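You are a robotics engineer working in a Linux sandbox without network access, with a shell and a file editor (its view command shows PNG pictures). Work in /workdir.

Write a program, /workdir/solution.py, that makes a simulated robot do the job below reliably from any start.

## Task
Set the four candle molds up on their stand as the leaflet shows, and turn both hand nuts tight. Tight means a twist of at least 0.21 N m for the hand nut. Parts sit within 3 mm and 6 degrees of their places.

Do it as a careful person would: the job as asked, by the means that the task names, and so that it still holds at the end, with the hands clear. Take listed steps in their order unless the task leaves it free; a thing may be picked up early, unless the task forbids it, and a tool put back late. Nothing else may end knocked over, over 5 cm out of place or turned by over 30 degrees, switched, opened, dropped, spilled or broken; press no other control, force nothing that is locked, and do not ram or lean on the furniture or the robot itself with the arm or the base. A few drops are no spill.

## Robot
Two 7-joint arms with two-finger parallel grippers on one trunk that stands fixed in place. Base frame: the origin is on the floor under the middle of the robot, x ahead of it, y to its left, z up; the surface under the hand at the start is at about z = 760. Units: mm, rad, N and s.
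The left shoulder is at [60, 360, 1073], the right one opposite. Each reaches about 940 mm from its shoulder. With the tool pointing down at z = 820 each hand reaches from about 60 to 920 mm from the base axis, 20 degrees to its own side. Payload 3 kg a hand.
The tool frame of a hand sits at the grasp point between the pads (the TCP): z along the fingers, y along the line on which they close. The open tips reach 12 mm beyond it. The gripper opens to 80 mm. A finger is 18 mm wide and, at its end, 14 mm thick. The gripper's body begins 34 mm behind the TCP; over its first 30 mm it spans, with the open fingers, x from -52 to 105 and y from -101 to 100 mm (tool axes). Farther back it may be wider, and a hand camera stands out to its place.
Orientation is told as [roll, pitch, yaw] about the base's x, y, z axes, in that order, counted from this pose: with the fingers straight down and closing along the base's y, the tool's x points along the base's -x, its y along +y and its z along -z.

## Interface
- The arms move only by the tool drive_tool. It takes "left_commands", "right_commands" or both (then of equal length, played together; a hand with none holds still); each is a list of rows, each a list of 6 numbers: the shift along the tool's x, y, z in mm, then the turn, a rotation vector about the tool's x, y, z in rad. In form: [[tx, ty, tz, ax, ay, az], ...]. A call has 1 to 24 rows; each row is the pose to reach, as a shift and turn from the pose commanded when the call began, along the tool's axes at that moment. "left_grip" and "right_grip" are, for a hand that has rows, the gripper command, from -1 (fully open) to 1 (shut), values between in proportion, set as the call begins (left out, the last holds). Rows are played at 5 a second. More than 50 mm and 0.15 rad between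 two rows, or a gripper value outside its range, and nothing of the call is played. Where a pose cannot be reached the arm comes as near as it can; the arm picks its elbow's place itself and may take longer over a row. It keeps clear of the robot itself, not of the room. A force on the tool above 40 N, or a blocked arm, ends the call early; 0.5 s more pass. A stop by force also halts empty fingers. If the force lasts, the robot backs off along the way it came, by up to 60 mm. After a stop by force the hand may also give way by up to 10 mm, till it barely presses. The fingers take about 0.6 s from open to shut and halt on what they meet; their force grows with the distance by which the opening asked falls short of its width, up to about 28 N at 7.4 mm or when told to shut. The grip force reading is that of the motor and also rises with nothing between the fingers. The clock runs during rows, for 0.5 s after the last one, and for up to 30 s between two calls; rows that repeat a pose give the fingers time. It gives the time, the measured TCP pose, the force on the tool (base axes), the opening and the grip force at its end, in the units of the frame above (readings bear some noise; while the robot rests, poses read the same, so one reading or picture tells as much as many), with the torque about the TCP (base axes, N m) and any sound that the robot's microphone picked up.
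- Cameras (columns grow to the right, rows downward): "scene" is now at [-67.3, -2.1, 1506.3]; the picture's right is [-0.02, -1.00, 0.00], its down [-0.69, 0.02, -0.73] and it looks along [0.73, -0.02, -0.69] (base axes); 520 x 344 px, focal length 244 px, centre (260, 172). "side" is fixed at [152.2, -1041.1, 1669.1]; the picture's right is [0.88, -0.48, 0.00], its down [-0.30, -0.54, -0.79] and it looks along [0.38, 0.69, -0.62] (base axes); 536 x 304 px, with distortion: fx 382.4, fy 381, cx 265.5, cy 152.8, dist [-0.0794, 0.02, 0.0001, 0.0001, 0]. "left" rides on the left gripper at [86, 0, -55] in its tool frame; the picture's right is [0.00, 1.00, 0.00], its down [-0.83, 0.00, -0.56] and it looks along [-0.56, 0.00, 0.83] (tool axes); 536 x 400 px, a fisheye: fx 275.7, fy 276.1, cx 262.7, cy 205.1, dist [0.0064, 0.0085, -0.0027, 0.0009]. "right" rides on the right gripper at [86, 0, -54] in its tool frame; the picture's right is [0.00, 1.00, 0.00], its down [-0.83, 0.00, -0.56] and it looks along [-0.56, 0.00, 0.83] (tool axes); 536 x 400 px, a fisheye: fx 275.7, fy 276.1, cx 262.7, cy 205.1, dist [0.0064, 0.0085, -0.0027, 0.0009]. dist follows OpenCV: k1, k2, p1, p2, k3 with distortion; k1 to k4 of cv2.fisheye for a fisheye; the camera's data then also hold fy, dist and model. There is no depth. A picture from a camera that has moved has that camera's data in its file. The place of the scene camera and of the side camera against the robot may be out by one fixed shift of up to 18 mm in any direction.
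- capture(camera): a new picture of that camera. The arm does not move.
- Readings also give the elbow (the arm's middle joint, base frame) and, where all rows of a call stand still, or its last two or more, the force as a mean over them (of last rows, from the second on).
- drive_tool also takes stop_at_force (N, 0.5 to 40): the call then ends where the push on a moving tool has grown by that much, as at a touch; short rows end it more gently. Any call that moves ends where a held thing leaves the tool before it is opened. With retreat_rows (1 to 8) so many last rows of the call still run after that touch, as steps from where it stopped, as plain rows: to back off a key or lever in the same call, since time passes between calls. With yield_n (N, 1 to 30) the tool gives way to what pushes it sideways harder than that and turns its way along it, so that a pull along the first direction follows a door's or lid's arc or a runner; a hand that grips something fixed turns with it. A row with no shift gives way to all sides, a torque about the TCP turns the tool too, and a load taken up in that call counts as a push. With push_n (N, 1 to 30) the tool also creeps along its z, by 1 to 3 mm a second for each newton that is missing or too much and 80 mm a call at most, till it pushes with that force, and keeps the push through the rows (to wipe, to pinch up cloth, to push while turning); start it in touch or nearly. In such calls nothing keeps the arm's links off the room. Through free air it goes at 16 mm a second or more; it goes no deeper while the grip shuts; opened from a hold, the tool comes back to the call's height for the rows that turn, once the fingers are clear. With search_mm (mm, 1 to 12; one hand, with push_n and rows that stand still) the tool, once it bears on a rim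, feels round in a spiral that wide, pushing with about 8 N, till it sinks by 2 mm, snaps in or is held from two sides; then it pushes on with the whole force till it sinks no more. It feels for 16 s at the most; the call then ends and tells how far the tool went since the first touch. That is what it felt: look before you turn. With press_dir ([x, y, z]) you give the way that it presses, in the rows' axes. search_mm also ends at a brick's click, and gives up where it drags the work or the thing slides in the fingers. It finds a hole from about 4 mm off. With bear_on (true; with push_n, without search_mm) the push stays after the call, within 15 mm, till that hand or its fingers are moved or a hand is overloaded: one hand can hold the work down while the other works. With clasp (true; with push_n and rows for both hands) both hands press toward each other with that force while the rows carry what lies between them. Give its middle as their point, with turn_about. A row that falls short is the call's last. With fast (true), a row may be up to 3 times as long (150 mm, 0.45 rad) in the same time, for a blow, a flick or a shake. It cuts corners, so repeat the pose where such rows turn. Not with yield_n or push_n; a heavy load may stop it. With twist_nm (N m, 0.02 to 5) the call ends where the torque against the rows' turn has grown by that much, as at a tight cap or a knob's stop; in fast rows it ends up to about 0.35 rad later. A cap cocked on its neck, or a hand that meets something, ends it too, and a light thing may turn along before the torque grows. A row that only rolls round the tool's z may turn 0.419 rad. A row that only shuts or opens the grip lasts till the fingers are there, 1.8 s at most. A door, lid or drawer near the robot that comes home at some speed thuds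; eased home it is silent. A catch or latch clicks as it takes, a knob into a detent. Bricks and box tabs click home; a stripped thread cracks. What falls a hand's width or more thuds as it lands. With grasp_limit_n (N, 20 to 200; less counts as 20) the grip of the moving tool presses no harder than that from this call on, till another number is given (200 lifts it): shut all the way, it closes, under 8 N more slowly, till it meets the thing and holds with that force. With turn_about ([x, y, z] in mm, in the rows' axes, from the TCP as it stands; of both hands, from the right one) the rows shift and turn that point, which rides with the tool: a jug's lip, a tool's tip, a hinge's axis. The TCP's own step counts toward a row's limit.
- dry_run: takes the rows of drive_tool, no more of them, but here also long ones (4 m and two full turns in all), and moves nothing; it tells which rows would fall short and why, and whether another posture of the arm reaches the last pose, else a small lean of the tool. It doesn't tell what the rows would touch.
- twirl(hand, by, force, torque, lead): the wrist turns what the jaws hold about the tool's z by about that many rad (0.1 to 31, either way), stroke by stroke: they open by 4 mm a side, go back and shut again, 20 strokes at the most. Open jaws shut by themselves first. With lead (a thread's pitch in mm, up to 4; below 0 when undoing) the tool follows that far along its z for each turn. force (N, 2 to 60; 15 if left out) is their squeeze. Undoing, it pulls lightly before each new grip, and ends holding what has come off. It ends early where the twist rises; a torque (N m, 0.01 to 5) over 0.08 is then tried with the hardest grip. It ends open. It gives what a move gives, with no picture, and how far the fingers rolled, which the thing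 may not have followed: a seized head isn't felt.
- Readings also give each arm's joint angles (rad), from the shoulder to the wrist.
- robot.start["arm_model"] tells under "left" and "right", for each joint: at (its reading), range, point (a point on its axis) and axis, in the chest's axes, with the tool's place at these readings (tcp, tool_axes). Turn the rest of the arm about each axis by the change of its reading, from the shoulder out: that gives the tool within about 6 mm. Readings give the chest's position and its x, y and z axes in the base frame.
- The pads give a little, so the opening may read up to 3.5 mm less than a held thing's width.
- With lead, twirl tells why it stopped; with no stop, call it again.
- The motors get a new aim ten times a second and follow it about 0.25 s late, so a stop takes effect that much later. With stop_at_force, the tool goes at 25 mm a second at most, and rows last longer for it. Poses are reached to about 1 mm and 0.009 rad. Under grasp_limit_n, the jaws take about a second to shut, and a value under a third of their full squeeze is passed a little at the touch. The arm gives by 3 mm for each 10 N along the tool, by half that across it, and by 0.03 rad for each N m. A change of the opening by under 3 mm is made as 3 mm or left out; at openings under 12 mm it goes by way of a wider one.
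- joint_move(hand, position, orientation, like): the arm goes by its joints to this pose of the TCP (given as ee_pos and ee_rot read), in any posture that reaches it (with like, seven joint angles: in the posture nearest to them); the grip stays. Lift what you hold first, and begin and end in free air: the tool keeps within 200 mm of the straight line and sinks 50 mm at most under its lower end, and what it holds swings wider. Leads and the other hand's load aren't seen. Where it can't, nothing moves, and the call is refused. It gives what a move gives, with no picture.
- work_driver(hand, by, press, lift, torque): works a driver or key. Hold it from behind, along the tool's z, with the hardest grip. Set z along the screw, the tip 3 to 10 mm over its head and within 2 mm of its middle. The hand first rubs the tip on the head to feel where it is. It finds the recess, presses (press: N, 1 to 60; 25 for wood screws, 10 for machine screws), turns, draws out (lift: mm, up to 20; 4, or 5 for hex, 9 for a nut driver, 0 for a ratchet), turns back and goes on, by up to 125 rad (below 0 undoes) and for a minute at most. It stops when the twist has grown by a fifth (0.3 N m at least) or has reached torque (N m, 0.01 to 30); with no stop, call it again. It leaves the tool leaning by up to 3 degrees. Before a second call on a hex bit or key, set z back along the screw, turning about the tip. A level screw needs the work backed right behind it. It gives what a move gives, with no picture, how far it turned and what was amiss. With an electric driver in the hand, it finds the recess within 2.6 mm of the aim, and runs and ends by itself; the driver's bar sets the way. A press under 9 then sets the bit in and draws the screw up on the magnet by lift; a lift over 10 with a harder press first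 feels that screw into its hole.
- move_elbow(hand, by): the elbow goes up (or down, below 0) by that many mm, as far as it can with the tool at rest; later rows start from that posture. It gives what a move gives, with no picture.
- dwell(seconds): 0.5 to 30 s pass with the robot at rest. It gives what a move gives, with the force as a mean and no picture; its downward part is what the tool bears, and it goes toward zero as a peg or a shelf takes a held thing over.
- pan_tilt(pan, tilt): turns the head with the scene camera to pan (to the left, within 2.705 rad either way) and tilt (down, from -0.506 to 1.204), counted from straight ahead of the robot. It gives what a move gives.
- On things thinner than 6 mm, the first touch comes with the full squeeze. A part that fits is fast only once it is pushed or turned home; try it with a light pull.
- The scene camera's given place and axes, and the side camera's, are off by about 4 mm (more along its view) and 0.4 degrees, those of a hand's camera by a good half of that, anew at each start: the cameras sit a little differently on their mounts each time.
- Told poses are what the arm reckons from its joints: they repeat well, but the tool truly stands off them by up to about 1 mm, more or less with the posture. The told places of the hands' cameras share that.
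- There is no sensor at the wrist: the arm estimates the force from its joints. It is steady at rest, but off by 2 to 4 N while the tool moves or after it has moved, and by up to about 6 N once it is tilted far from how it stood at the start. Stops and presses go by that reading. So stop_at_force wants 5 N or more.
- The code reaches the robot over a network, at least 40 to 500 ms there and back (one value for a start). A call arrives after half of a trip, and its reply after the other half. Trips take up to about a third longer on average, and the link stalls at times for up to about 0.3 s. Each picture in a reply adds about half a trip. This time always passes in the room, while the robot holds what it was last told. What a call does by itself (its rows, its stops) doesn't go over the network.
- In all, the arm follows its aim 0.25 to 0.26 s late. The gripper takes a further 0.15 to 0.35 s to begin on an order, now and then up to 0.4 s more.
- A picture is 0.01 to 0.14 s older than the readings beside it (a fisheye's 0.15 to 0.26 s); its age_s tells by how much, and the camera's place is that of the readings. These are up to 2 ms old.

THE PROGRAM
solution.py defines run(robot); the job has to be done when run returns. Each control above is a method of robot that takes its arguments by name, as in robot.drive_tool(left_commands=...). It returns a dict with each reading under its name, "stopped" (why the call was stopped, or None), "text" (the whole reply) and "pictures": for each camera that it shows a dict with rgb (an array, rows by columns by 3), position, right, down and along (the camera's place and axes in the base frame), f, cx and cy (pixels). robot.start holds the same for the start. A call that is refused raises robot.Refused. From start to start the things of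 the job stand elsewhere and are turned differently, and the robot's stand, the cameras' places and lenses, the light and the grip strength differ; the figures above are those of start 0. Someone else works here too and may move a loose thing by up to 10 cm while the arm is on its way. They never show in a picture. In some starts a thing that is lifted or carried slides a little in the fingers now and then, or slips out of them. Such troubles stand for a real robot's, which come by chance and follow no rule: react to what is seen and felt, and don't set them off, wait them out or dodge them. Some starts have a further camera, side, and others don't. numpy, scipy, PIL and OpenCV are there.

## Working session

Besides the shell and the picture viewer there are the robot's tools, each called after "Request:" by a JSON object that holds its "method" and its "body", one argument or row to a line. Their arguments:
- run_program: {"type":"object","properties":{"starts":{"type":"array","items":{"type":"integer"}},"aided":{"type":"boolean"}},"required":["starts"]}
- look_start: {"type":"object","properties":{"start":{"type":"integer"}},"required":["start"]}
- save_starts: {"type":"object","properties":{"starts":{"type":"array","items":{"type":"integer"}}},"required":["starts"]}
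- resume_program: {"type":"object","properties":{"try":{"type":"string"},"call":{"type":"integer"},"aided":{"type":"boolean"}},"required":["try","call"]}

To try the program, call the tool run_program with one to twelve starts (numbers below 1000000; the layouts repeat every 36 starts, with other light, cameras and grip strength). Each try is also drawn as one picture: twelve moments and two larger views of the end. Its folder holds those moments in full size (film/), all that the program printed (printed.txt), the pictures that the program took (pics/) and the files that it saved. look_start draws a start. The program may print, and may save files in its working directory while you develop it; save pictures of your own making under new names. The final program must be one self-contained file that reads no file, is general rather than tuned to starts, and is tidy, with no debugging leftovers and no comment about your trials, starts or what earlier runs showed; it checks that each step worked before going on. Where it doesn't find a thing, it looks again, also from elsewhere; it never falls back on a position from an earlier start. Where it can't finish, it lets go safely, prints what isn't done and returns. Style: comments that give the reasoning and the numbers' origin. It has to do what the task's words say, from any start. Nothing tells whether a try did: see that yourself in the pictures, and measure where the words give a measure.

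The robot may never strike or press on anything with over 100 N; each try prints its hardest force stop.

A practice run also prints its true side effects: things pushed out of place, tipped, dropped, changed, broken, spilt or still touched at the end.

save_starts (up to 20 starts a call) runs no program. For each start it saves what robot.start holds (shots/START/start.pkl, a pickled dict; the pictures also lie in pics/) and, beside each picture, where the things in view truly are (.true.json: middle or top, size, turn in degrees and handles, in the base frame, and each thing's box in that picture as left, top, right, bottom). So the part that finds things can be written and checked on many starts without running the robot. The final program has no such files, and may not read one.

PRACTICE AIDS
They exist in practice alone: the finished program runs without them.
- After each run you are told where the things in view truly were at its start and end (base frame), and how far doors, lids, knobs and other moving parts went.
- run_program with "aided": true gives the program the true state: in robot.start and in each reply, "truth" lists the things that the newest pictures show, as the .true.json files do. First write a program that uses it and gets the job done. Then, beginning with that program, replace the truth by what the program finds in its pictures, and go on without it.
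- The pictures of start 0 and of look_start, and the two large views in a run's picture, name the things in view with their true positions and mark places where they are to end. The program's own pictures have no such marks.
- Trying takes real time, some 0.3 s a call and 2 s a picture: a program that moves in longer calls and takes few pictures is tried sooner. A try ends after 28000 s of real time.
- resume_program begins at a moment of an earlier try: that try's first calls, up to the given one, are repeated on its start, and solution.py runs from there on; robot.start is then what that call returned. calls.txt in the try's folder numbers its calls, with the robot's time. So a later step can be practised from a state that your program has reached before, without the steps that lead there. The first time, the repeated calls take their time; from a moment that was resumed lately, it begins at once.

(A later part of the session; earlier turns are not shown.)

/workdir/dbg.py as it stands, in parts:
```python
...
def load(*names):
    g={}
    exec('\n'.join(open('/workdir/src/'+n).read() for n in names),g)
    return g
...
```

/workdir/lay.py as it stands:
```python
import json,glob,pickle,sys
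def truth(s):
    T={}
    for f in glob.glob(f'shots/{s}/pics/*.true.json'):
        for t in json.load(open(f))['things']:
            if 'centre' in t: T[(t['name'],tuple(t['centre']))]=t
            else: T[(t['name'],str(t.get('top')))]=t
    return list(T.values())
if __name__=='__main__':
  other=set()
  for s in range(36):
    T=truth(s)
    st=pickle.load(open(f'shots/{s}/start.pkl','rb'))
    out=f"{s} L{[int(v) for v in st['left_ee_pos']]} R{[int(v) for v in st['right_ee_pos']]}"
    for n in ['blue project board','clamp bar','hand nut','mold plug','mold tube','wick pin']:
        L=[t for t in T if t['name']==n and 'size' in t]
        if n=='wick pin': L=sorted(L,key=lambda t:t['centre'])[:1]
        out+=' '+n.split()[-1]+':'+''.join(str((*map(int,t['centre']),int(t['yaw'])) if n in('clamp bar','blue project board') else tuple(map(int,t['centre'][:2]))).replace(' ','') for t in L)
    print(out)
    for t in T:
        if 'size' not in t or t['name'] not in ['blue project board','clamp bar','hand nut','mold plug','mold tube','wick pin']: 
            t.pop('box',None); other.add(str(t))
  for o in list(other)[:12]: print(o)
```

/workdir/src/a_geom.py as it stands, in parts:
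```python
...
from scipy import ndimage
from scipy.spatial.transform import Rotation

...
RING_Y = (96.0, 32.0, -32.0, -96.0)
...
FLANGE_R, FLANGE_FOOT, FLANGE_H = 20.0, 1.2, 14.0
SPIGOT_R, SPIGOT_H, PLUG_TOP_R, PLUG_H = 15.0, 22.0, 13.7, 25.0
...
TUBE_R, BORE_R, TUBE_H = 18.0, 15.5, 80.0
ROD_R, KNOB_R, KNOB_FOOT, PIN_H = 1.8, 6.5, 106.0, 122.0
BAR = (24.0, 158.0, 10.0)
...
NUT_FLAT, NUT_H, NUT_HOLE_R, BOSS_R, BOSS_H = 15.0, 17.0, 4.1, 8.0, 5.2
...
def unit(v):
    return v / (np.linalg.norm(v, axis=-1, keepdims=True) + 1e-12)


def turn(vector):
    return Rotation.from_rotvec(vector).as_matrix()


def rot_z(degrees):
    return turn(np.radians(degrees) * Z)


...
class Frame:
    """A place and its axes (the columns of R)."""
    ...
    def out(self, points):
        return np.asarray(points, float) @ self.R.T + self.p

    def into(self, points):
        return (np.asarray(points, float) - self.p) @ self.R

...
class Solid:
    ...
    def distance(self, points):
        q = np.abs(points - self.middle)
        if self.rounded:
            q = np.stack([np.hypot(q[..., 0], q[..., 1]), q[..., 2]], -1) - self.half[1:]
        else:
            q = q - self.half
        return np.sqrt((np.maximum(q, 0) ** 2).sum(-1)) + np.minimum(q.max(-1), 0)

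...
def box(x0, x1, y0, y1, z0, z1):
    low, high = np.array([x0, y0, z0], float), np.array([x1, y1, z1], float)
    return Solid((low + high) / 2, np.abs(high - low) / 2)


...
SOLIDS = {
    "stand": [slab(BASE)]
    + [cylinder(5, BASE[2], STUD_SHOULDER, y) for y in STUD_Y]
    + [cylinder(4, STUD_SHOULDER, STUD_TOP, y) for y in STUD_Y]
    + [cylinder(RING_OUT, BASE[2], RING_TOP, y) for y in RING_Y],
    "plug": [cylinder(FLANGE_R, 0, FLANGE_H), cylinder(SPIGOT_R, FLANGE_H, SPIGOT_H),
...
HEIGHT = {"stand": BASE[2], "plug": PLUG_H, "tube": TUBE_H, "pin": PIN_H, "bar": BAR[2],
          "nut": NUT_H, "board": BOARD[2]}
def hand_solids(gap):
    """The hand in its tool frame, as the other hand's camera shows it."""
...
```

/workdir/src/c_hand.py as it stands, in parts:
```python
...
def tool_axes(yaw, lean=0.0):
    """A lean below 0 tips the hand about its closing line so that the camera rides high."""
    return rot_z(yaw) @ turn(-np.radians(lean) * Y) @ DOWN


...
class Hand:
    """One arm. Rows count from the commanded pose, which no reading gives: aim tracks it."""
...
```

View /workdir/v/a.png

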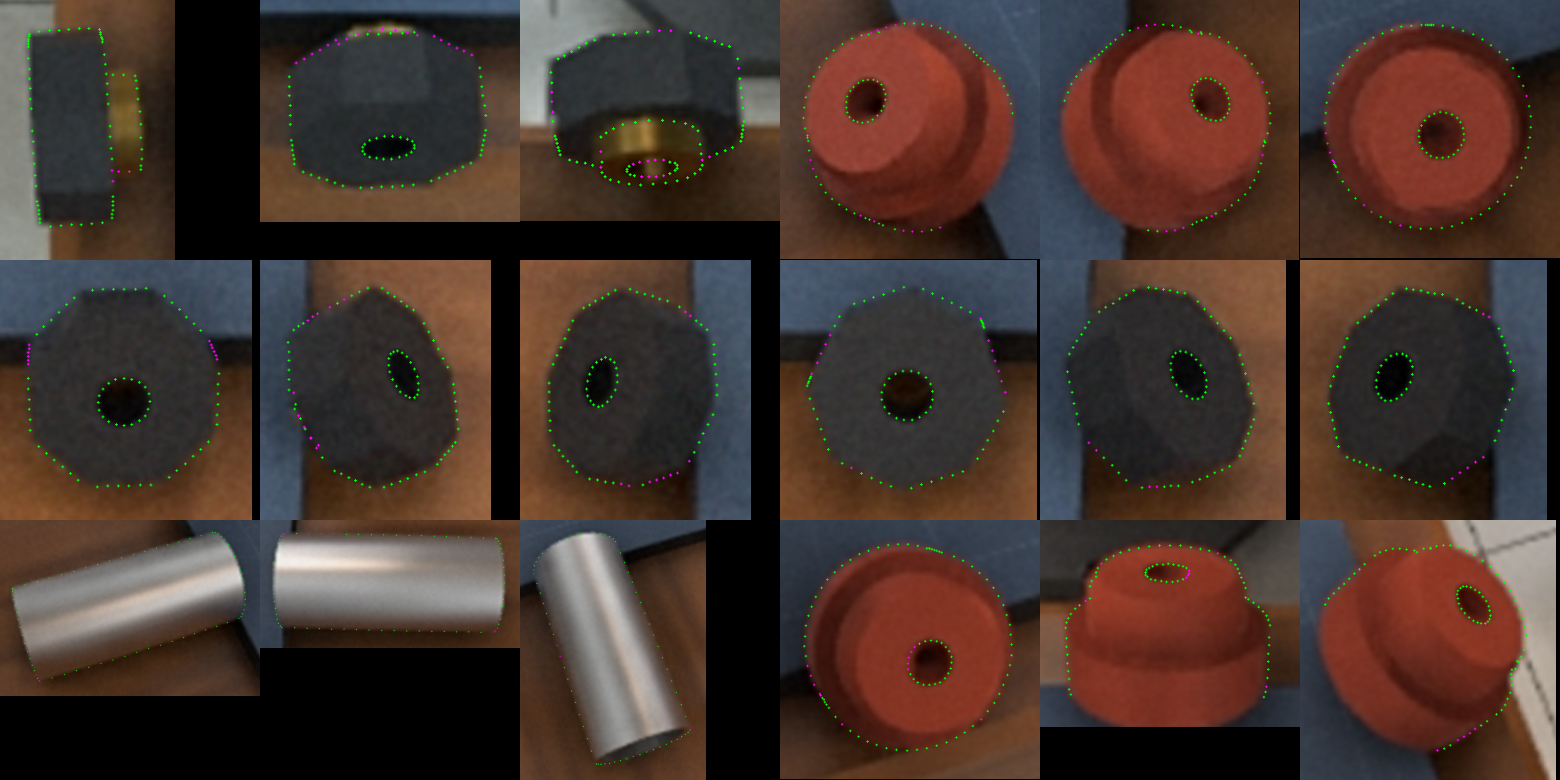

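```bash
cd /workdir && cat > src/e_plan.py <<'E'


# ---------------------------------------------------------------------------
# Choosing grasps
# ---------------------------------------------------------------------------
WIDTH = {"plug": 2 * SPIGOT_R, "tube": 2 * TUBE_R, "pin": 2 * KNOB_R, "nut": 2 * NUT_FLAT,
         "bar": 2 * BAR[0]}
OPEN_BY = 12.0                         # the jaws pass a part this much wider than it is
LEANS = np.arange(-67.5, 31, 7.5)      # of the hand against the part's own axis
STANDS_UP = {"plug": 37.5, "nut": 22.5, "tube": 7.5}   # let go so far off upright, it settles

# In the board's frame: the desk, and the room kept clear for the things behind the board,
# the shirt on its left and the leaflet, which leans back by 20 degrees.
ROOM = [(Frame(), box(-195, 600, -900, 900, -50, 0)), (Frame(), box(185, 600, -900, 900, 0, 70)),
        (Frame(), box(-195, 600, 540, 900, 0, 105)),
        (Frame((175, 0, 0), turn(0.3 * Y)), box(0, 100, -225, 225, 0, 280))]


def grasp(kind, yaw, lean, above=0.0):
    """The tool's pose in a part's frame. The pads' middle lies 3.5 mm beyond the TCP."""
    a = np.radians(abs(lean))
    hang = 8.5 * np.cos(a) + 9 * np.sin(a)       # from that middle down to the lowest corner
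    height = {"plug": FLANGE_H + 1.5 + hang, "nut": BOSS_H + 1 + hang, "tube": TUBE_H - 5,
              "pin": PIN_H - 7, "bar": BAR[2] - 2}[kind]
    R = tool_axes(yaw, lean)
    return Frame(height * Z - (3.5 + above) * R[:, 2], R)


def grasp_yaws(kind):
    return {"bar": (90, -90), "nut": np.arange(0, 360, 45)}.get(kind, np.arange(0, 360, 10))


class Clutter:
    """What the hand must not touch: points on the parts, and the flat things as solids."""

    def __init__(self, things):
        board = next(frame for kind, frame in things if kind == "board")
        self.flats = [(board @ frame, solid) for frame, solid in ROOM]
        points = []
        for kind, frame in things:
            for solid in SOLIDS[kind]:
                if not solid.rounded:
                    self.flats.append((frame, solid))
                if solid.half[0] < 100:
                    points.append(frame.out(solid.skin(7.0 if solid.rounded else 12.0)))
        self.points = np.vstack(points)

    def clearance(self, hand, P, R, gap):
        """The mm between all this and the hand, for each of many poses close together."""
        solids = hand_solids(gap)
        near = self.points[np.linalg.norm(self.points - P.mean(0), axis=-1) < 190]
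        clear = np.full(len(P), 50.0)
        if len(near):
            local = ((near - P[:, None]) @ R).astype(np.float32)
            clear = np.min([s.distance(local).min(1) for s in solids], 0)
        skin = np.vstack([s.skin(7.0 if s.half.max() < 10 else 60.0) for s in solids])
        skin = skin @ R.transpose(0, 2, 1) + P[:, None]
        # The wrist and the forearm behind it, as balls of 65 mm.
        wrist = hand.wrist(P, R[:, :, 2])[:, None]
        balls = wrist + np.array([0, 70, 140])[:, None] * unit(hand.shoulder - wrist)
        clear = np.minimum(clear, cKDTree(self.points).query(balls)[0].min(1) - 65)
        for frame, solid in self.flats:
            clear = np.minimum(clear, solid.distance(frame.into(skin)).min(1))
            clear = np.minimum(clear, solid.distance(frame.into(balls)).min(1) - 65)
        return clear


def best_poses(hand, poses, gap, clutter, entry=0.0):
    """Of {lean: poses}, the best pose of each lean that has one, as {lean: (cost, pose)}.

    The hand has to reach the pose from so many mm straight above it.
    """
    leans = np.array([lean for lean in poses for _ in poses[lean]])
    flat = [pose for lean in poses for pose in poses[lean]]
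    P, R = np.array([f.p for f in flat]), np.array([f.R for f in flat])
    slack = np.minimum(hand.slack(P, R[:, :, 2]), hand.slack(P + entry * Z, R[:, :, 2]))
    roll = np.abs(hand.roll(P, np.degrees(np.arctan2(-R[:, 0, 1], R[:, 1, 1]))))
    camera_low = np.degrees(np.arctan2(-R[:, 2, 0], -R[:, 2, 2]))
    askew = np.degrees(np.arcsin(np.abs(R[:, 2, 1])))      # of the closing line off the level
    ok = np.flatnonzero((slack > 0) & (roll < 152) & (askew < 26) & (camera_low < 35)
                        & (camera_low > -69))
    if len(ok) == 0:
        return {}
    clear = clutter.clearance(hand, P[ok], R[ok], gap)
    cost = (0.4 * np.maximum(10 - clear, 0) ** 2 + 0.1 * np.maximum(25 - clear, 0)
            + 0.2 * np.maximum(25 - slack[ok], 0) + 0.01 * roll[ok] + 0.5 * askew[ok]
            + 0.003 * camera_low[ok] ** 2 + 0.3 * np.maximum(camera_low[ok], 0))
    best = {}
    for i in np.argsort(cost):
        if clear[i] > 2:
            best.setdefault(leans[ok[i]], (cost[i], flat[ok[i]]))
    return best


def ways_to_take(hand, kind, frame, clutter):
    poses = {lean: [frame @ grasp(kind, yaw, lean) for yaw in grasp_yaws(kind)] for lean in LEANS}
    return best_poses(hand, poses, WIDTH[kind] + OPEN_BY, clutter, 40.0)


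def ways_to_put(hand, kind, frame, clutter, entry=40.0):
    """A nut, being round on its stud, may go down at any turn."""
    yaws = grasp_yaws("plug" if kind == "nut" else kind)
    poses = {lean: [frame @ grasp(kind, yaw, lean) for yaw in yaws] for lean in LEANS}
    return best_poses(hand, poses, WIDTH[kind] + 8, clutter, entry)
E
sed -i 's/^from scipy.spatial.transform import Rotation/from scipy.spatial import cKDTree\nfrom scipy.spatial.transform import Rotation/' src/a_geom.py
cat > t8.py <<'E'
from dbg import *
import sys,time
from lay import truth
np.set_printoptions(precision=1,suppress=True,linewidth=200)
g=load('a_geom.py','b_fit.py','c_hand.py','d_find.py','e_plan.py'); globals().update(g)
class Rob: start=pickle.load(open('shots/0/start.pkl','rb'))
H={s:Hand(Rob,s) for s in('left','right')}
def layout(s):
    T=truth(s); off=[t for t in T if t['name']=='clamp bar'][0]['centre'][1]+160
    th=[('board',Frame([740,-160+off,760])),('stand',Frame([800,-160+off,772])),('bar',Frame([670,-160+off,784]))]
    for t in T:
        k={'mold plug':'plug','mold tube':'tube','hand nut':'nut','wick pin':'pin'}.get(t['name'])
        if not k: continue
        c=np.array(t['centre']); R=np.eye(3)
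        if t['tilt']>5:
            head=180 if c[0]<580 else 90 if c[1]>0 else -90
            R=rot_z(head)@turn(np.radians(t['tilt'])*Y)
        elif k=='nut': R=rot_z(t['yaw']+22.5)
        th.append((k,Frame(c-R[:,2]*HEIGHT[k]/2,R)))
    return th,off
def show(w): return ' '.join('%g:%.0f@%.0f'%(l,w[l][0],w[l][1].yaw) for l in sorted(w))
if __name__=='__main__':
  for off in(-50,0,50,100):
    st=Frame([800,-160+off,772]); base=[('board',Frame([740,-160+off,760])),('stand',st)]
    Zs={'plug':18,'pin':21,'tube':32}
    for kind,have in(('plug',['plug']),('pin',['plug','pin']),('tube',['plug','pin','tube'])):
        for y in RING_Y:
            th=base+[(k,st@Frame([0,yy,Zs[k]])) for k in have for yy in RING_Y if not(k==kind and yy==y)]
            for h in H:
                t=time.time(); w=ways_to_put(H[h],kind,st@Frame([0,y,Zs[kind]]),Clutter(th),125 if kind=='tube' else 40)
                if w: print(off,kind,y,h,'%.1fs'%(time.time()-t),show(w))
E
python3 t8.py | cut -c1-190
```

```text
-50 plug 96.0 left 0.1s -67.5:29@-170 -60:26@-170 -52.5:24@-170 -45:30@-170
-50 plug 96.0 right 0.3s -67.5:26@-170 -60:24@-170 -52.5:19@-150 -45:16@-150 -37.5:15@-150 -30:12@-150 -22.5:8@-150 -15:9@-150 -7.5:8@-60 0:16@-70 7.5:7@50 15:10@40 22.5:13@40 30:16@60
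-50 plug 32.0 right 0.5s -67.5:19@180 -60:17@180 -52.5:13@-170 -45:11@180 -37.5:10@-80 -30:9@-170 -22.5:5@120 -15:5@120 -7.5:5@80 0:5@60 7.5:7@50 15:9@60 22.5:12@60 30:16@60
-50 plug -32.0 right 0.5s -67.5:19@180 -60:17@180 -52.5:13@170 -45:11@120 -37.5:8@110 -30:8@120 -22.5:5@120 -15:5@120 -7.5:4@60 0:5@50 7.5:7@50 15:9@60 22.5:12@60 30:17@-10
-50 plug -96.0 right 0.5s -67.5:26@170 -60:23@170 -52.5:13@140 -45:11@120 -37.5:9@130 -30:8@130 -22.5:7@140 -15:5@120 -7.5:4@60 0:14@70 7.5:8@-50 15:11@-40 22.5:13@-40 30:17@-60
-50 pin 96.0 left 0.1s -67.5:16@-170 -60:13@-170 -52.5:11@180 -45:9@180 -37.5:8@170 -30:8@140 30:16@-40
-50 pin 96.0 right 0.3s -67.5:16@-170 -60:13@-170 -52.5:11@-170 -45:8@-170 -37.5:6@120 -30:4@120 -22.5:3@120 -15:2@120 -7.5:1@130 0:2@60 7.5:2@70 15:5@70 22.5:8@70 30:12@70
-50 pin 32.0 left 0.0s -67.5:19@170 -60:16@170 -52.5:15@170 -45:14@160
-50 pin 32.0 right 0.5s -67.5:15@180 -60:12@180 -52.5:10@180 -45:7@180 -37.5:6@180 -30:4@120 -22.5:2@120 -15:1@100 -7.5:0@90 0:0@60 7.5:2@60 15:5@60 22.5:8@60 30:12@70
-50 pin -32.0 right 0.5s -67.5:15@180 -60:12@180 -52.5:10@180 -45:7@180 -37.5:6@180 -30:4@120 -22.5:2@120 -15:1@80 -7.5:0@60 0:0@50 7.5:2@50 15:5@50 22.5:8@60 30:12@70
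-50 pin -96.0 right 0.4s -67.5:16@170 -60:13@170 -52.5:11@170 -45:8@170 -37.5:6@120 -30:4@120 -22.5:2@80 -15:1@70 -7.5:0@60 0:0@60 7.5:3@70 15:5@70 22.5:9@80 30:12@70
-50 tube 96.0 left 0.1s -67.5:41@180
-50 tube 96.0 right 0.4s -67.5:41@180 30:33@70
-50 tube 32.0 right 0.7s -67.5:30@180 -60:27@180 -52.5:23@180 -45:19@180 -37.5:18@180 -30:25@180 30:33@70
-50 tube -32.0 right 0.7s -67.5:30@180 -60:27@180 -52.5:23@180 -45:19@180 -37.5:18@180 -30:25@180 30:33@70
-50 tube -96.0 right 0.7s -67.5:41@180 -30:29@120 -22.5:30@-90 22.5:36@90 30:34@-70
0 plug 96.0 left 0.1s -67.5:26@-170 -60:23@-170 -52.5:21@-170 -45:22@-160 -37.5:22@-160 -30:22@-160 30:31@20
0 plug 96.0 right 0.2s -67.5:26@-170 -60:23@-170 -52.5:19@-150 -45:16@-150 -37.5:15@-150 -30:12@-150 -22.5:8@-150 -15:9@-150 -7.5:17@-70 0:20@-70 7.5:7@50 15:10@40 22.5:13@40 30:16@60
0 plug 32.0 left 0.1s -67.5:21@180 -60:19@180 -52.5:17@180 -45:15@180
0 plug 32.0 right 0.4s -67.5:19@180 -60:16@180 -52.5:13@-170 -45:11@180 -37.5:10@-160 -30:8@-170 -22.5:5@120 -15:5@120 -7.5:5@130 0:5@60 7.5:7@70 15:9@60 22.5:12@60 30:16@60
0 plug -32.0 right 0.4s -67.5:19@180 -60:17@180 -52.5:13@170 -45:11@120 -37.5:8@110 -30:8@120 -22.5:5@120 -15:5@120 -7.5:5@110 0:5@60 7.5:7@50 15:9@60 22.5:12@60 30:17@-10
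0 plug -96.0 right 0.4s -67.5:26@170 -60:23@170 -52.5:13@140 -45:11@120 -37.5:9@130 -30:8@130 -22.5:6@140 -15:5@120 -7.5:4@60 0:14@70 7.5:8@-50 15:11@-40 22.5:13@-40 30:17@-60
0 pin 96.0 left 0.1s -67.5:16@-170 -60:13@-170 -52.5:10@-170 -45:8@-170 -37.5:6@-170 -30:5@180 -22.5:6@140 22.5:11@-40 30:13@-60
0 pin 96.0 right 0.2s -67.5:16@-170 -60:13@-170 -52.5:11@-170 -45:8@-170 -37.5:6@130 -30:4@130 -22.5:4@140 -15:3@140 -7.5:3@-170 7.5:4@50 15:5@70 22.5:8@70 30:12@70
0 pin 32.0 left 0.1s -67.5:15@180 -60:12@180 -52.5:10@180 -45:8@170 -37.5:8@160 -30:9@150 30:17@-40
0 pin 32.0 right 0.5s -67.5:15@180 -60:12@180 -52.5:10@180 -45:7@180 -37.5:6@180 -30:4@120 -22.5:2@120 -15:1@120 -7.5:1@120 0:1@60 7.5:2@60 15:5@60 22.5:8@70 30:12@70
0 pin -32.0 left 0.0s -67.5:20@170 -60:18@160 -52.5:34@150
0 pin -32.0 right 0.5s -67.5:15@180 -60:12@180 -52.5:10@180 -45:7@180 -37.5:6@180 -30:4@120 -22.5:2@120 -15:1@100 -7.5:1@90 0:0@60 7.5:2@60 15:5@60 22.5:8@60 30:12@70
0 pin -96.0 right 0.4s -67.5:16@170 -60:13@170 -52.5:10@170 -45:8@170 -37.5:6@120 -30:4@120 -22.5:2@90 -15:1@80 -7.5:0@60 0:0@60 7.5:3@70 15:5@70 22.5:9@80 30:12@70
0 tube 96.0 left 0.1s -67.5:41@180
0 tube 96.0 right 0.3s -67.5:41@180 30:33@70
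0 tube 32.0 left 0.1s -67.5:30@180 -60:26@180 -52.5:24@180 -45:21@180 -37.5:22@180
0 tube 32.0 right 0.6s -67.5:30@180 -60:26@180 -52.5:23@180 -45:19@180 -37.5:17@180 -30:25@180 30:33@70
0 tube -32.0 right 0.7s -67.5:30@180 -60:27@180 -52.5:23@180 -45:19@180 -37.5:18@180 -30:25@180 30:33@70
0 tube -96.0 right 0.6s -67.5:41@180 -30:29@120 -22.5:30@-90 22.5:36@90 30:34@-70
50 plug 96.0 left 0.1s -67.5:26@-170 -60:23@-170 -52.5:17@-140 -45:15@-140 -37.5:14@-140 -30:13@-150 -22.5:11@-150 22.5:18@30 30:22@30
50 plug 96.0 right 0.2s -67.5:26@-170 -60:23@-170 -52.5:14@-140 -45:12@-140 -37.5:10@-140 -30:9@-140 -22.5:7@-140 -15:7@-140 -7.5:27@-140 7.5:11@50 15:10@40 22.5:13@40 30:16@60
50 plug 32.0 left 0.1s -67.5:18@180 -60:16@180 -52.5:13@-170 -45:11@180 -37.5:12@-170 -30:12@-170 22.5:29@-50 30:21@10
50 plug 32.0 right 0.3s -67.5:19@180 -60:16@180 -52.5:13@-170 -45:11@180 -37.5:10@-160 -30:8@-170 -22.5:6@-170 -15:7@130 -7.5:6@-160 0:8@60 7.5:7@50 15:9@60 22.5:12@60 30:16@60
50 plug -32.0 left 0.0s -67.5:22@180 -60:21@180 -52.5:17@170 -45:15@150 -37.5:15@150
50 plug -32.0 right 0.4s -67.5:19@180 -60:17@180 -52.5:13@170 -45:11@120 -37.5:9@130 -30:8@120 -22.5:5@120 -15:5@120 -7.5:5@110 0:5@60 7.5:7@70 15:9@60 22.5:12@60 30:17@-10
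50 plug -96.0 right 0.4s -67.5:26@170 -60:23@170 -52.5:13@140 -45:11@120 -37.5:9@130 -30:8@130 -22.5:6@140 -15:5@120 -7.5:5@60 0:14@70 7.5:8@-50 15:11@-40 22.5:13@-40 30:17@-60
50 pin 96.0 left 0.2s -67.5:16@-170 -60:13@-170 -52.5:10@-170 -45:8@-170 -37.5:6@-160 -30:5@-160 -22.5:4@-170 -15:5@140 15:8@-50 22.5:9@-60 30:12@-70
50 pin 96.0 right 0.2s -67.5:16@-170 -60:13@-170 -52.5:11@-170 -45:8@-170 -37.5:7@-170 -30:5@-170 -22.5:4@-170 -15:3@180 -7.5:7@-140 7.5:7@60 15:6@60 22.5:8@70 30:12@70
50 pin 32.0 left 0.1s -67.5:15@180 -60:12@180 -52.5:9@180 -45:7@180 -37.5:5@180 -30:4@170 -22.5:6@150 22.5:12@-30 30:13@-10
50 pin 32.0 right 0.4s -67.5:15@180 -60:12@180 -52.5:10@180 -45:7@180 -37.5:6@180 -30:4@180 -22.5:3@130 -15:2@140 -7.5:1@180 0:4@60 7.5:3@60 15:5@60 22.5:8@70 30:12@70
50 pin -32.0 left 0.1s -67.5:15@180 -60:13@170 -52.5:10@170 -45:9@160 -37.5:9@160
50 pin -32.0 right 0.5s -67.5:15@180 -60:12@180 -52.5:10@180 -45:7@180 -37.5:6@180 -30:4@120 -22.5:2@120 -15:1@110 -7.5:1@110 0:0@60 7.5:2@60 15:5@60 22.5:8@60 30:12@70
50 pin -96.0 right 0.4s -67.5:16@170 -60:13@170 -52.5:10@170 -45:8@170 -37.5:6@120 -30:4@120 -22.5:2@120 -15:1@90 -7.5:0@80 0:0@60 7.5:3@70 15:5@70 22.5:9@80 30:12@70
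50 tube 96.0 left 0.2s -67.5:41@180
50 tube 96.0 right 0.2s -67.5:41@180 30:33@70
50 tube 32.0 left 0.2s -67.5:30@180 -60:26@180 -52.5:23@180 -45:19@180 -37.5:17@180 -30:27@180 30:36@-0
50 tube 32.0 right 0.4s -67.5:30@180 -60:26@180 -52.5:23@180 -45:19@180 -37.5:17@180 -30:25@180 30:33@70
50 tube -32.0 left 0.1s -67.5:31@180 -60:28@180 -52.5:25@180 -45:23@180
50 tube -32.0 right 0.7s -67.5:30@180 -60:26@180 -52.5:23@180 -45:19@180 -37.5:17@180 -30:25@180 30:33@70
50 tube -96.0 right 0.6s -67.5:41@180 -30:29@120 -22.5:30@-90 22.5:36@90 30:34@-70
100 plug 96.0 left 0.2s -67.5:26@-170 -60:23@-170 -52.5:13@-140 -45:11@-140 -37.5:9@-140 -30:8@-140 -22.5:7@-140 -15:9@-140 -7.5:27@-140 7.5:29@40 15:13@40 22.5:14@40 30:17@40
100 plug 96.0 right 0.1s -67.5:26@-170 -60:23@-170 -52.5:14@-140 -45:12@-140 -37.5:10@-140 -30:9@-140 -22.5:7@-140 -15:10@-140 15:14@40 22.5:13@40 30:16@60
100 plug 32.0 left 0.2s -67.5:18@180 -60:16@180 -52.5:13@-170 -45:11@180 -37.5:9@-160 -30:8@-170 -22.5:8@-170 -15:13@140 15:13@-60 22.5:12@-60 30:17@10
100 plug 32.0 right 0.2s -67.5:19@180 -60:16@180 -52.5:13@-170 -45:11@180 -37.5:10@-160 -30:8@-170 -22.5:6@-170 -15:7@-140 -7.5:8@-160 7.5:10@20 15:9@60 22.5:12@60 30:16@60
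100 plug -32.0 left 0.1s -67.5:18@180 -60:16@180 -52.5:13@170 -45:11@180 -37.5:9@160 -30:10@150 -22.5:12@150 22.5:18@-30 30:19@-30
100 plug -32.0 right 0.4s -67.5:19@180 -60:16@180 -52.5:13@170 -45:11@130 -37.5:9@130 -30:8@130 -22.5:6@170 -15:6@140 -7.5:6@160 0:7@60 7.5:7@70 15:9@60 22.5:12@60 30:17@-10
100 plug -96.0 left 0.0s -67.5:31@170 -60:28@170 -52.5:18@140 -45:17@140
100 plug -96.0 right 0.4s -67.5:26@170 -60:23@170 -52.5:13@140 -45:11@120 -37.5:9@130 -30:8@130 -22.5:6@140 -15:5@120 -7.5:5@130 0:14@70 7.5:8@-50 15:11@-40 22.5:13@-40 30:17@-60
100 pin 96.0 left 0.2s -67.5:16@-170 -60:13@-170 -52.5:10@-170 -45:8@-170 -37.5:6@-160 -30:4@-140 -22.5:4@-150 -15:3@-160 -7.5:5@170 7.5:6@-60 15:5@-70 22.5:8@-80 30:12@-70
100 pin 96.0 right 0.1s -67.5:16@-170 -60:13@-170 -52.5:10@-170 -45:8@-170 -37.5:6@-170 -30:5@-170 -22.5:4@-170 -15:6@-150 15:10@40 22.5:9@50 30:12@70
100 pin 32.0 left 0.2s -67.5:15@180 -60:12@180 -52.5:9@180 -45:7@180 -37.5:5@180 -30:4@180 -22.5:3@180 -15:5@150 15:8@-40 22.5:8@-60 30:12@-70
100 pin 32.0 right 0.3s -67.5:15@180 -60:12@180 -52.5:9@180 -45:7@180 -37.5:5@180 -30:4@180 -22.5:3@180 -15:2@180 -7.5:4@-160 7.5:6@40 15:5@60 22.5:8@70 30:12@70
100 pin -32.0 left 0.1s -67.5:15@180 -60:12@180 -52.5:9@180 -45:7@180 -37.5:5@180 -30:5@160 -22.5:7@150 22.5:13@-30 30:13@-40
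100 pin -32.0 right 0.4s -67.5:15@180 -60:12@180 -52.5:10@180 -45:7@180 -37.5:6@180 -30:4@180 -22.5:3@130 -15:1@130 -7.5:1@150 0:4@60 7.5:2@60 15:5@60 22.5:8@60 30:12@70
100 pin -96.0 left 0.1s -67.5:16@170 -60:14@170 -52.5:12@160 -45:11@160 -37.5:11@150
100 pin -96.0 right 0.4s -67.5:16@170 -60:13@170 -52.5:10@170 -45:8@170 -37.5:6@120 -30:4@120 -22.5:2@120 -15:1@110 -7.5:1@110 0:0@60 7.5:3@70 15:5@70 22.5:9@80 30:12@70
100 tube 96.0 left 0.3s -67.5:41@180 22.5:39@-90
100 tube 96.0 right 0.2s -67.5:41@180 30:33@70
100 tube 32.0 left 0.3s -67.5:30@180 -60:26@180 -52.5:23@180 -45:19@180 -37.5:17@180 -30:25@180 30:33@-70
100 tube 32.0 right 0.4s -67.5:30@180 -60:26@180 -52.5:23@180 -45:19@180 -37.5:17@180 -30:25@180 30:33@70
100 tube -32.0 left 0.1s -67.5:30@180 -60:26@180 -52.5:23@180 -45:19@180 -37.5:17@180 -30:28@180 30:37@-0
100 tube -32.0 right 0.5s -67.5:30@180 -60:26@180 -52.5:23@180 -45:19@180 -37.5:17@180 -30:25@180 30:33@70
100 tube -96.0 left 0.1s -67.5:44@180
100 tube -96.0 right 0.5s -67.5:41@180 -30:29@120 -22.5:30@-90 22.5:36@90 30:34@-70
```

```bash
cd /workdir && wc -l src/*.py && cat src/a_geom.py
```

```text
  169 src/a_geom.py
  260 src/b_fit.py
  125 src/c_hand.py
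  107 src/d_find.py
  104 src/e_plan.py
  765 total
import copy

import cv2
import numpy as np
from scipy import ndimage
from scipy.spatial import cKDTree
from scipy.spatial.transform import Rotation

# ---------------------------------------------------------------------------
# Sizes of the kit in mm, measured in close pictures of the hand cameras.
# Every part has its origin at the middle of its foot; long parts lie along y.
# ---------------------------------------------------------------------------
DESK_Z = 760.0              # as the task gives it; the board's fit refines it
BOARD = (165.0, 365.0, 12.0)
BASE = (45.0, 160.0, 18.0)  # the stand's base: half width, half length, height
BASE_FEET = 5.0
RING_Y = (96.0, 32.0, -32.0, -96.0)
RING_IN, RING_OUT, RING_TOP = 20.6, 24.0, 26.2
STUD_Y = (140.0, -140.0)
STUD_SHOULDER, STUD_TOP = 110.0, 138.0
FLANGE_R, FLANGE_FOOT, FLANGE_H = 20.0, 1.2, 14.0
SPIGOT_R, SPIGOT_H, PLUG_TOP_R, PLUG_H = 15.0, 22.0, 13.7, 25.0
FUNNEL_R = 4.2
TUBE_R, BORE_R, TUBE_H = 18.0, 15.5, 80.0
ROD_R, KNOB_R, KNOB_FOOT, PIN_H = 1.8, 6.5, 106.0, 122.0
BAR = (24.0, 158.0, 10.0)
POUR_R, STUD_HOLE_R = 12.0, 4.3
NUT_FLAT, NUT_H, NUT_HOLE_R, BOSS_R, BOSS_H = 15.0, 17.0, 4.1, 8.0, 5.2

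X, Y, Z = np.eye(3)


def unit(v):
    return v / (np.linalg.norm(v, axis=-1, keepdims=True) + 1e-12)


def turn(vector):
    return Rotation.from_rotvec(vector).as_matrix()


def rot_z(degrees):
    return turn(np.radians(degrees) * Z)


def turn_of(matrix):
    return Rotation.from_matrix(matrix).as_rotvec()


def wrap(degrees, period=360.0):
    return (degrees + period / 2) % period - period / 2


class Frame:
    """A place and its axes (the columns of R)."""

    def __init__(self, p=(0, 0, 0), R=None):
        self.p = np.array(p, float)
        self.R = np.eye(3) if R is None else np.array(R, float)

    def __matmul__(self, other):
        return Frame(self.out(other.p), self.R @ other.R)

    def inv(self):
        return Frame(-self.p @ self.R, self.R.T)

    def out(self, points):
        return np.asarray(points, float) @ self.R.T + self.p

    def into(self, points):
        return (np.asarray(points, float) - self.p) @ self.R

    def moved(self, shift=(0, 0, 0), spin=(0, 0, 0)):
        return Frame(self.p + shift, turn(np.array(spin, float)) @ self.R)

    @property
    def yaw(self):
        return np.degrees(np.arctan2(-self.R[0, 1], self.R[1, 1]))

    @property
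    def tilt(self):
        return np.degrees(np.arccos(np.clip(self.R[2, 2], -1, 1)))


class Solid:
    """A box, or a cylinder along z, by its middle and half sizes."""

    def __init__(self, middle, half, rounded=False):
        self.middle, self.half = np.array(middle, float), np.array(half, float)
        self.rounded = rounded

    def distance(self, points):
        q = np.abs(points - self.middle)
        if self.rounded:
            q = np.stack([np.hypot(q[..., 0], q[..., 1]), q[..., 2]], -1) - self.half[1:]
        else:
            q = q - self.half
        return np.sqrt((np.maximum(q, 0) ** 2).sum(-1)) + np.minimum(q.max(-1), 0)

    def hides(self, points, eye, grow):
        """Which points have this solid, grown by so many mm, between them and the eye."""
        o, d, half = points - self.middle, eye - points + 1e-9, self.half + grow
        a, b = (-half - o) / d, (half - o) / d
        near, far = np.minimum(a, b).max(-1), np.maximum(a, b).min(-1)
        if self.rounded:
            dd = (d[:, :2] ** 2).sum(-1)
            mid = -(o[:, :2] * d[:, :2]).sum(-1) / dd
            room = mid ** 2 - ((o[:, :2] ** 2).sum(-1) - half[0] ** 2) / dd
            root = np.sqrt(np.maximum(room, 0))
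            near = np.maximum(near, mid - root)
            far = np.where(room > 0, np.minimum(far, mid + root), -1)
        return np.maximum(near, 0) < np.minimum(far, 1)

    def skin(self, step):
        """Points on the surface, about a step apart."""
        axes = [np.linspace(-h, h, int(np.ceil(2 * h / step)) + 1) for h in self.half]
        if self.rounded:
            r = self.half[0]
            a = np.linspace(0, 2 * np.pi, max(6, int(2 * np.pi * r / step)), endpoint=False)
            rim = np.stack([np.cos(a), np.sin(a), 0 * a], -1) * r
            points = [rim + z * Z for z in axes[2]] + [rim[::2] / 2 + self.half[2] * Z]
            return np.vstack(points) + self.middle
        grid = np.stack(np.meshgrid(*axes), -1).reshape(-1, 3)
        return grid[(np.abs(grid) > self.half - 1e-6).any(-1)] + self.middle


def box(x0, x1, y0, y1, z0, z1):
    low, high = np.array([x0, y0, z0], float), np.array([x1, y1, z1], float)
    return Solid((low + high) / 2, np.abs(high - low) / 2)


def slab(size):
    return box(-size[0], size[0], -size[1], size[1], 0, size[2])


def cylinder(r, z0, z1, y=0.0):
    return Solid((0, y, (z0 + z1) / 2), (r, r, abs(z1 - z0) / 2), True)


SOLIDS = {
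    "stand": [slab(BASE)]
    + [cylinder(5, BASE[2], STUD_SHOULDER, y) for y in STUD_Y]
    + [cylinder(4, STUD_SHOULDER, STUD_TOP, y) for y in STUD_Y]
    + [cylinder(RING_OUT, BASE[2], RING_TOP, y) for y in RING_Y],
    "plug": [cylinder(FLANGE_R, 0, FLANGE_H), cylinder(SPIGOT_R, FLANGE_H, SPIGOT_H),
             cylinder(PLUG_TOP_R, SPIGOT_H, PLUG_H)],
    "tube": [cylinder(TUBE_R, 0, TUBE_H)],
    "pin": [cylinder(ROD_R, 0, KNOB_FOOT), cylinder(KNOB_R, KNOB_FOOT, PIN_H)],
    "bar": [slab(BAR)],
    "nut": [cylinder(BOSS_R, 0, BOSS_H), cylinder(NUT_FLAT, BOSS_H, NUT_H)],
    "board": [slab(BOARD), box(53, 141, -293, -193, 0, 40)]    # with the pins' block
    + [box(-104, -36, y - 5, y + 5, 0, 24) for y in (-65, 65)],   # and the sticks under the bar
}
HEIGHT = {"stand": BASE[2], "plug": PLUG_H, "tube": TUBE_H, "pin": PIN_H, "bar": BAR[2],
          "nut": NUT_H, "board": BOARD[2]}


def hand_solids(gap):
    """The hand in its tool frame, as the other hand's camera shows it."""
    g = gap / 2
    solids = [box(-22, 22, -103, 103, -60, -34), box(-29, 29, -103, 103, -100, -60),
              box(-52, -29, -16, 16, -83, -47),      # the box opposite the camera
              box(74, 108, -13, 13, -82, -47),       # the camera
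              box(29, 80, -6, 6, -96, -66),          # its bracket
              cylinder(46, -270, -100), box(-33, 33, -92, 92, -152, -100)]
    for s in (-1, 1):                                # a finger slants out behind its pad
        solids += [box(-9, 9, s * g, s * (g + 14.5), -5, 12),
                   box(-10, 10, s * (g + 6), s * (g + 20), -13, -5),
                   box(-10.5, 10.5, s * (g + 2), s * (g + 26), -34, -13)]
    return solids
```

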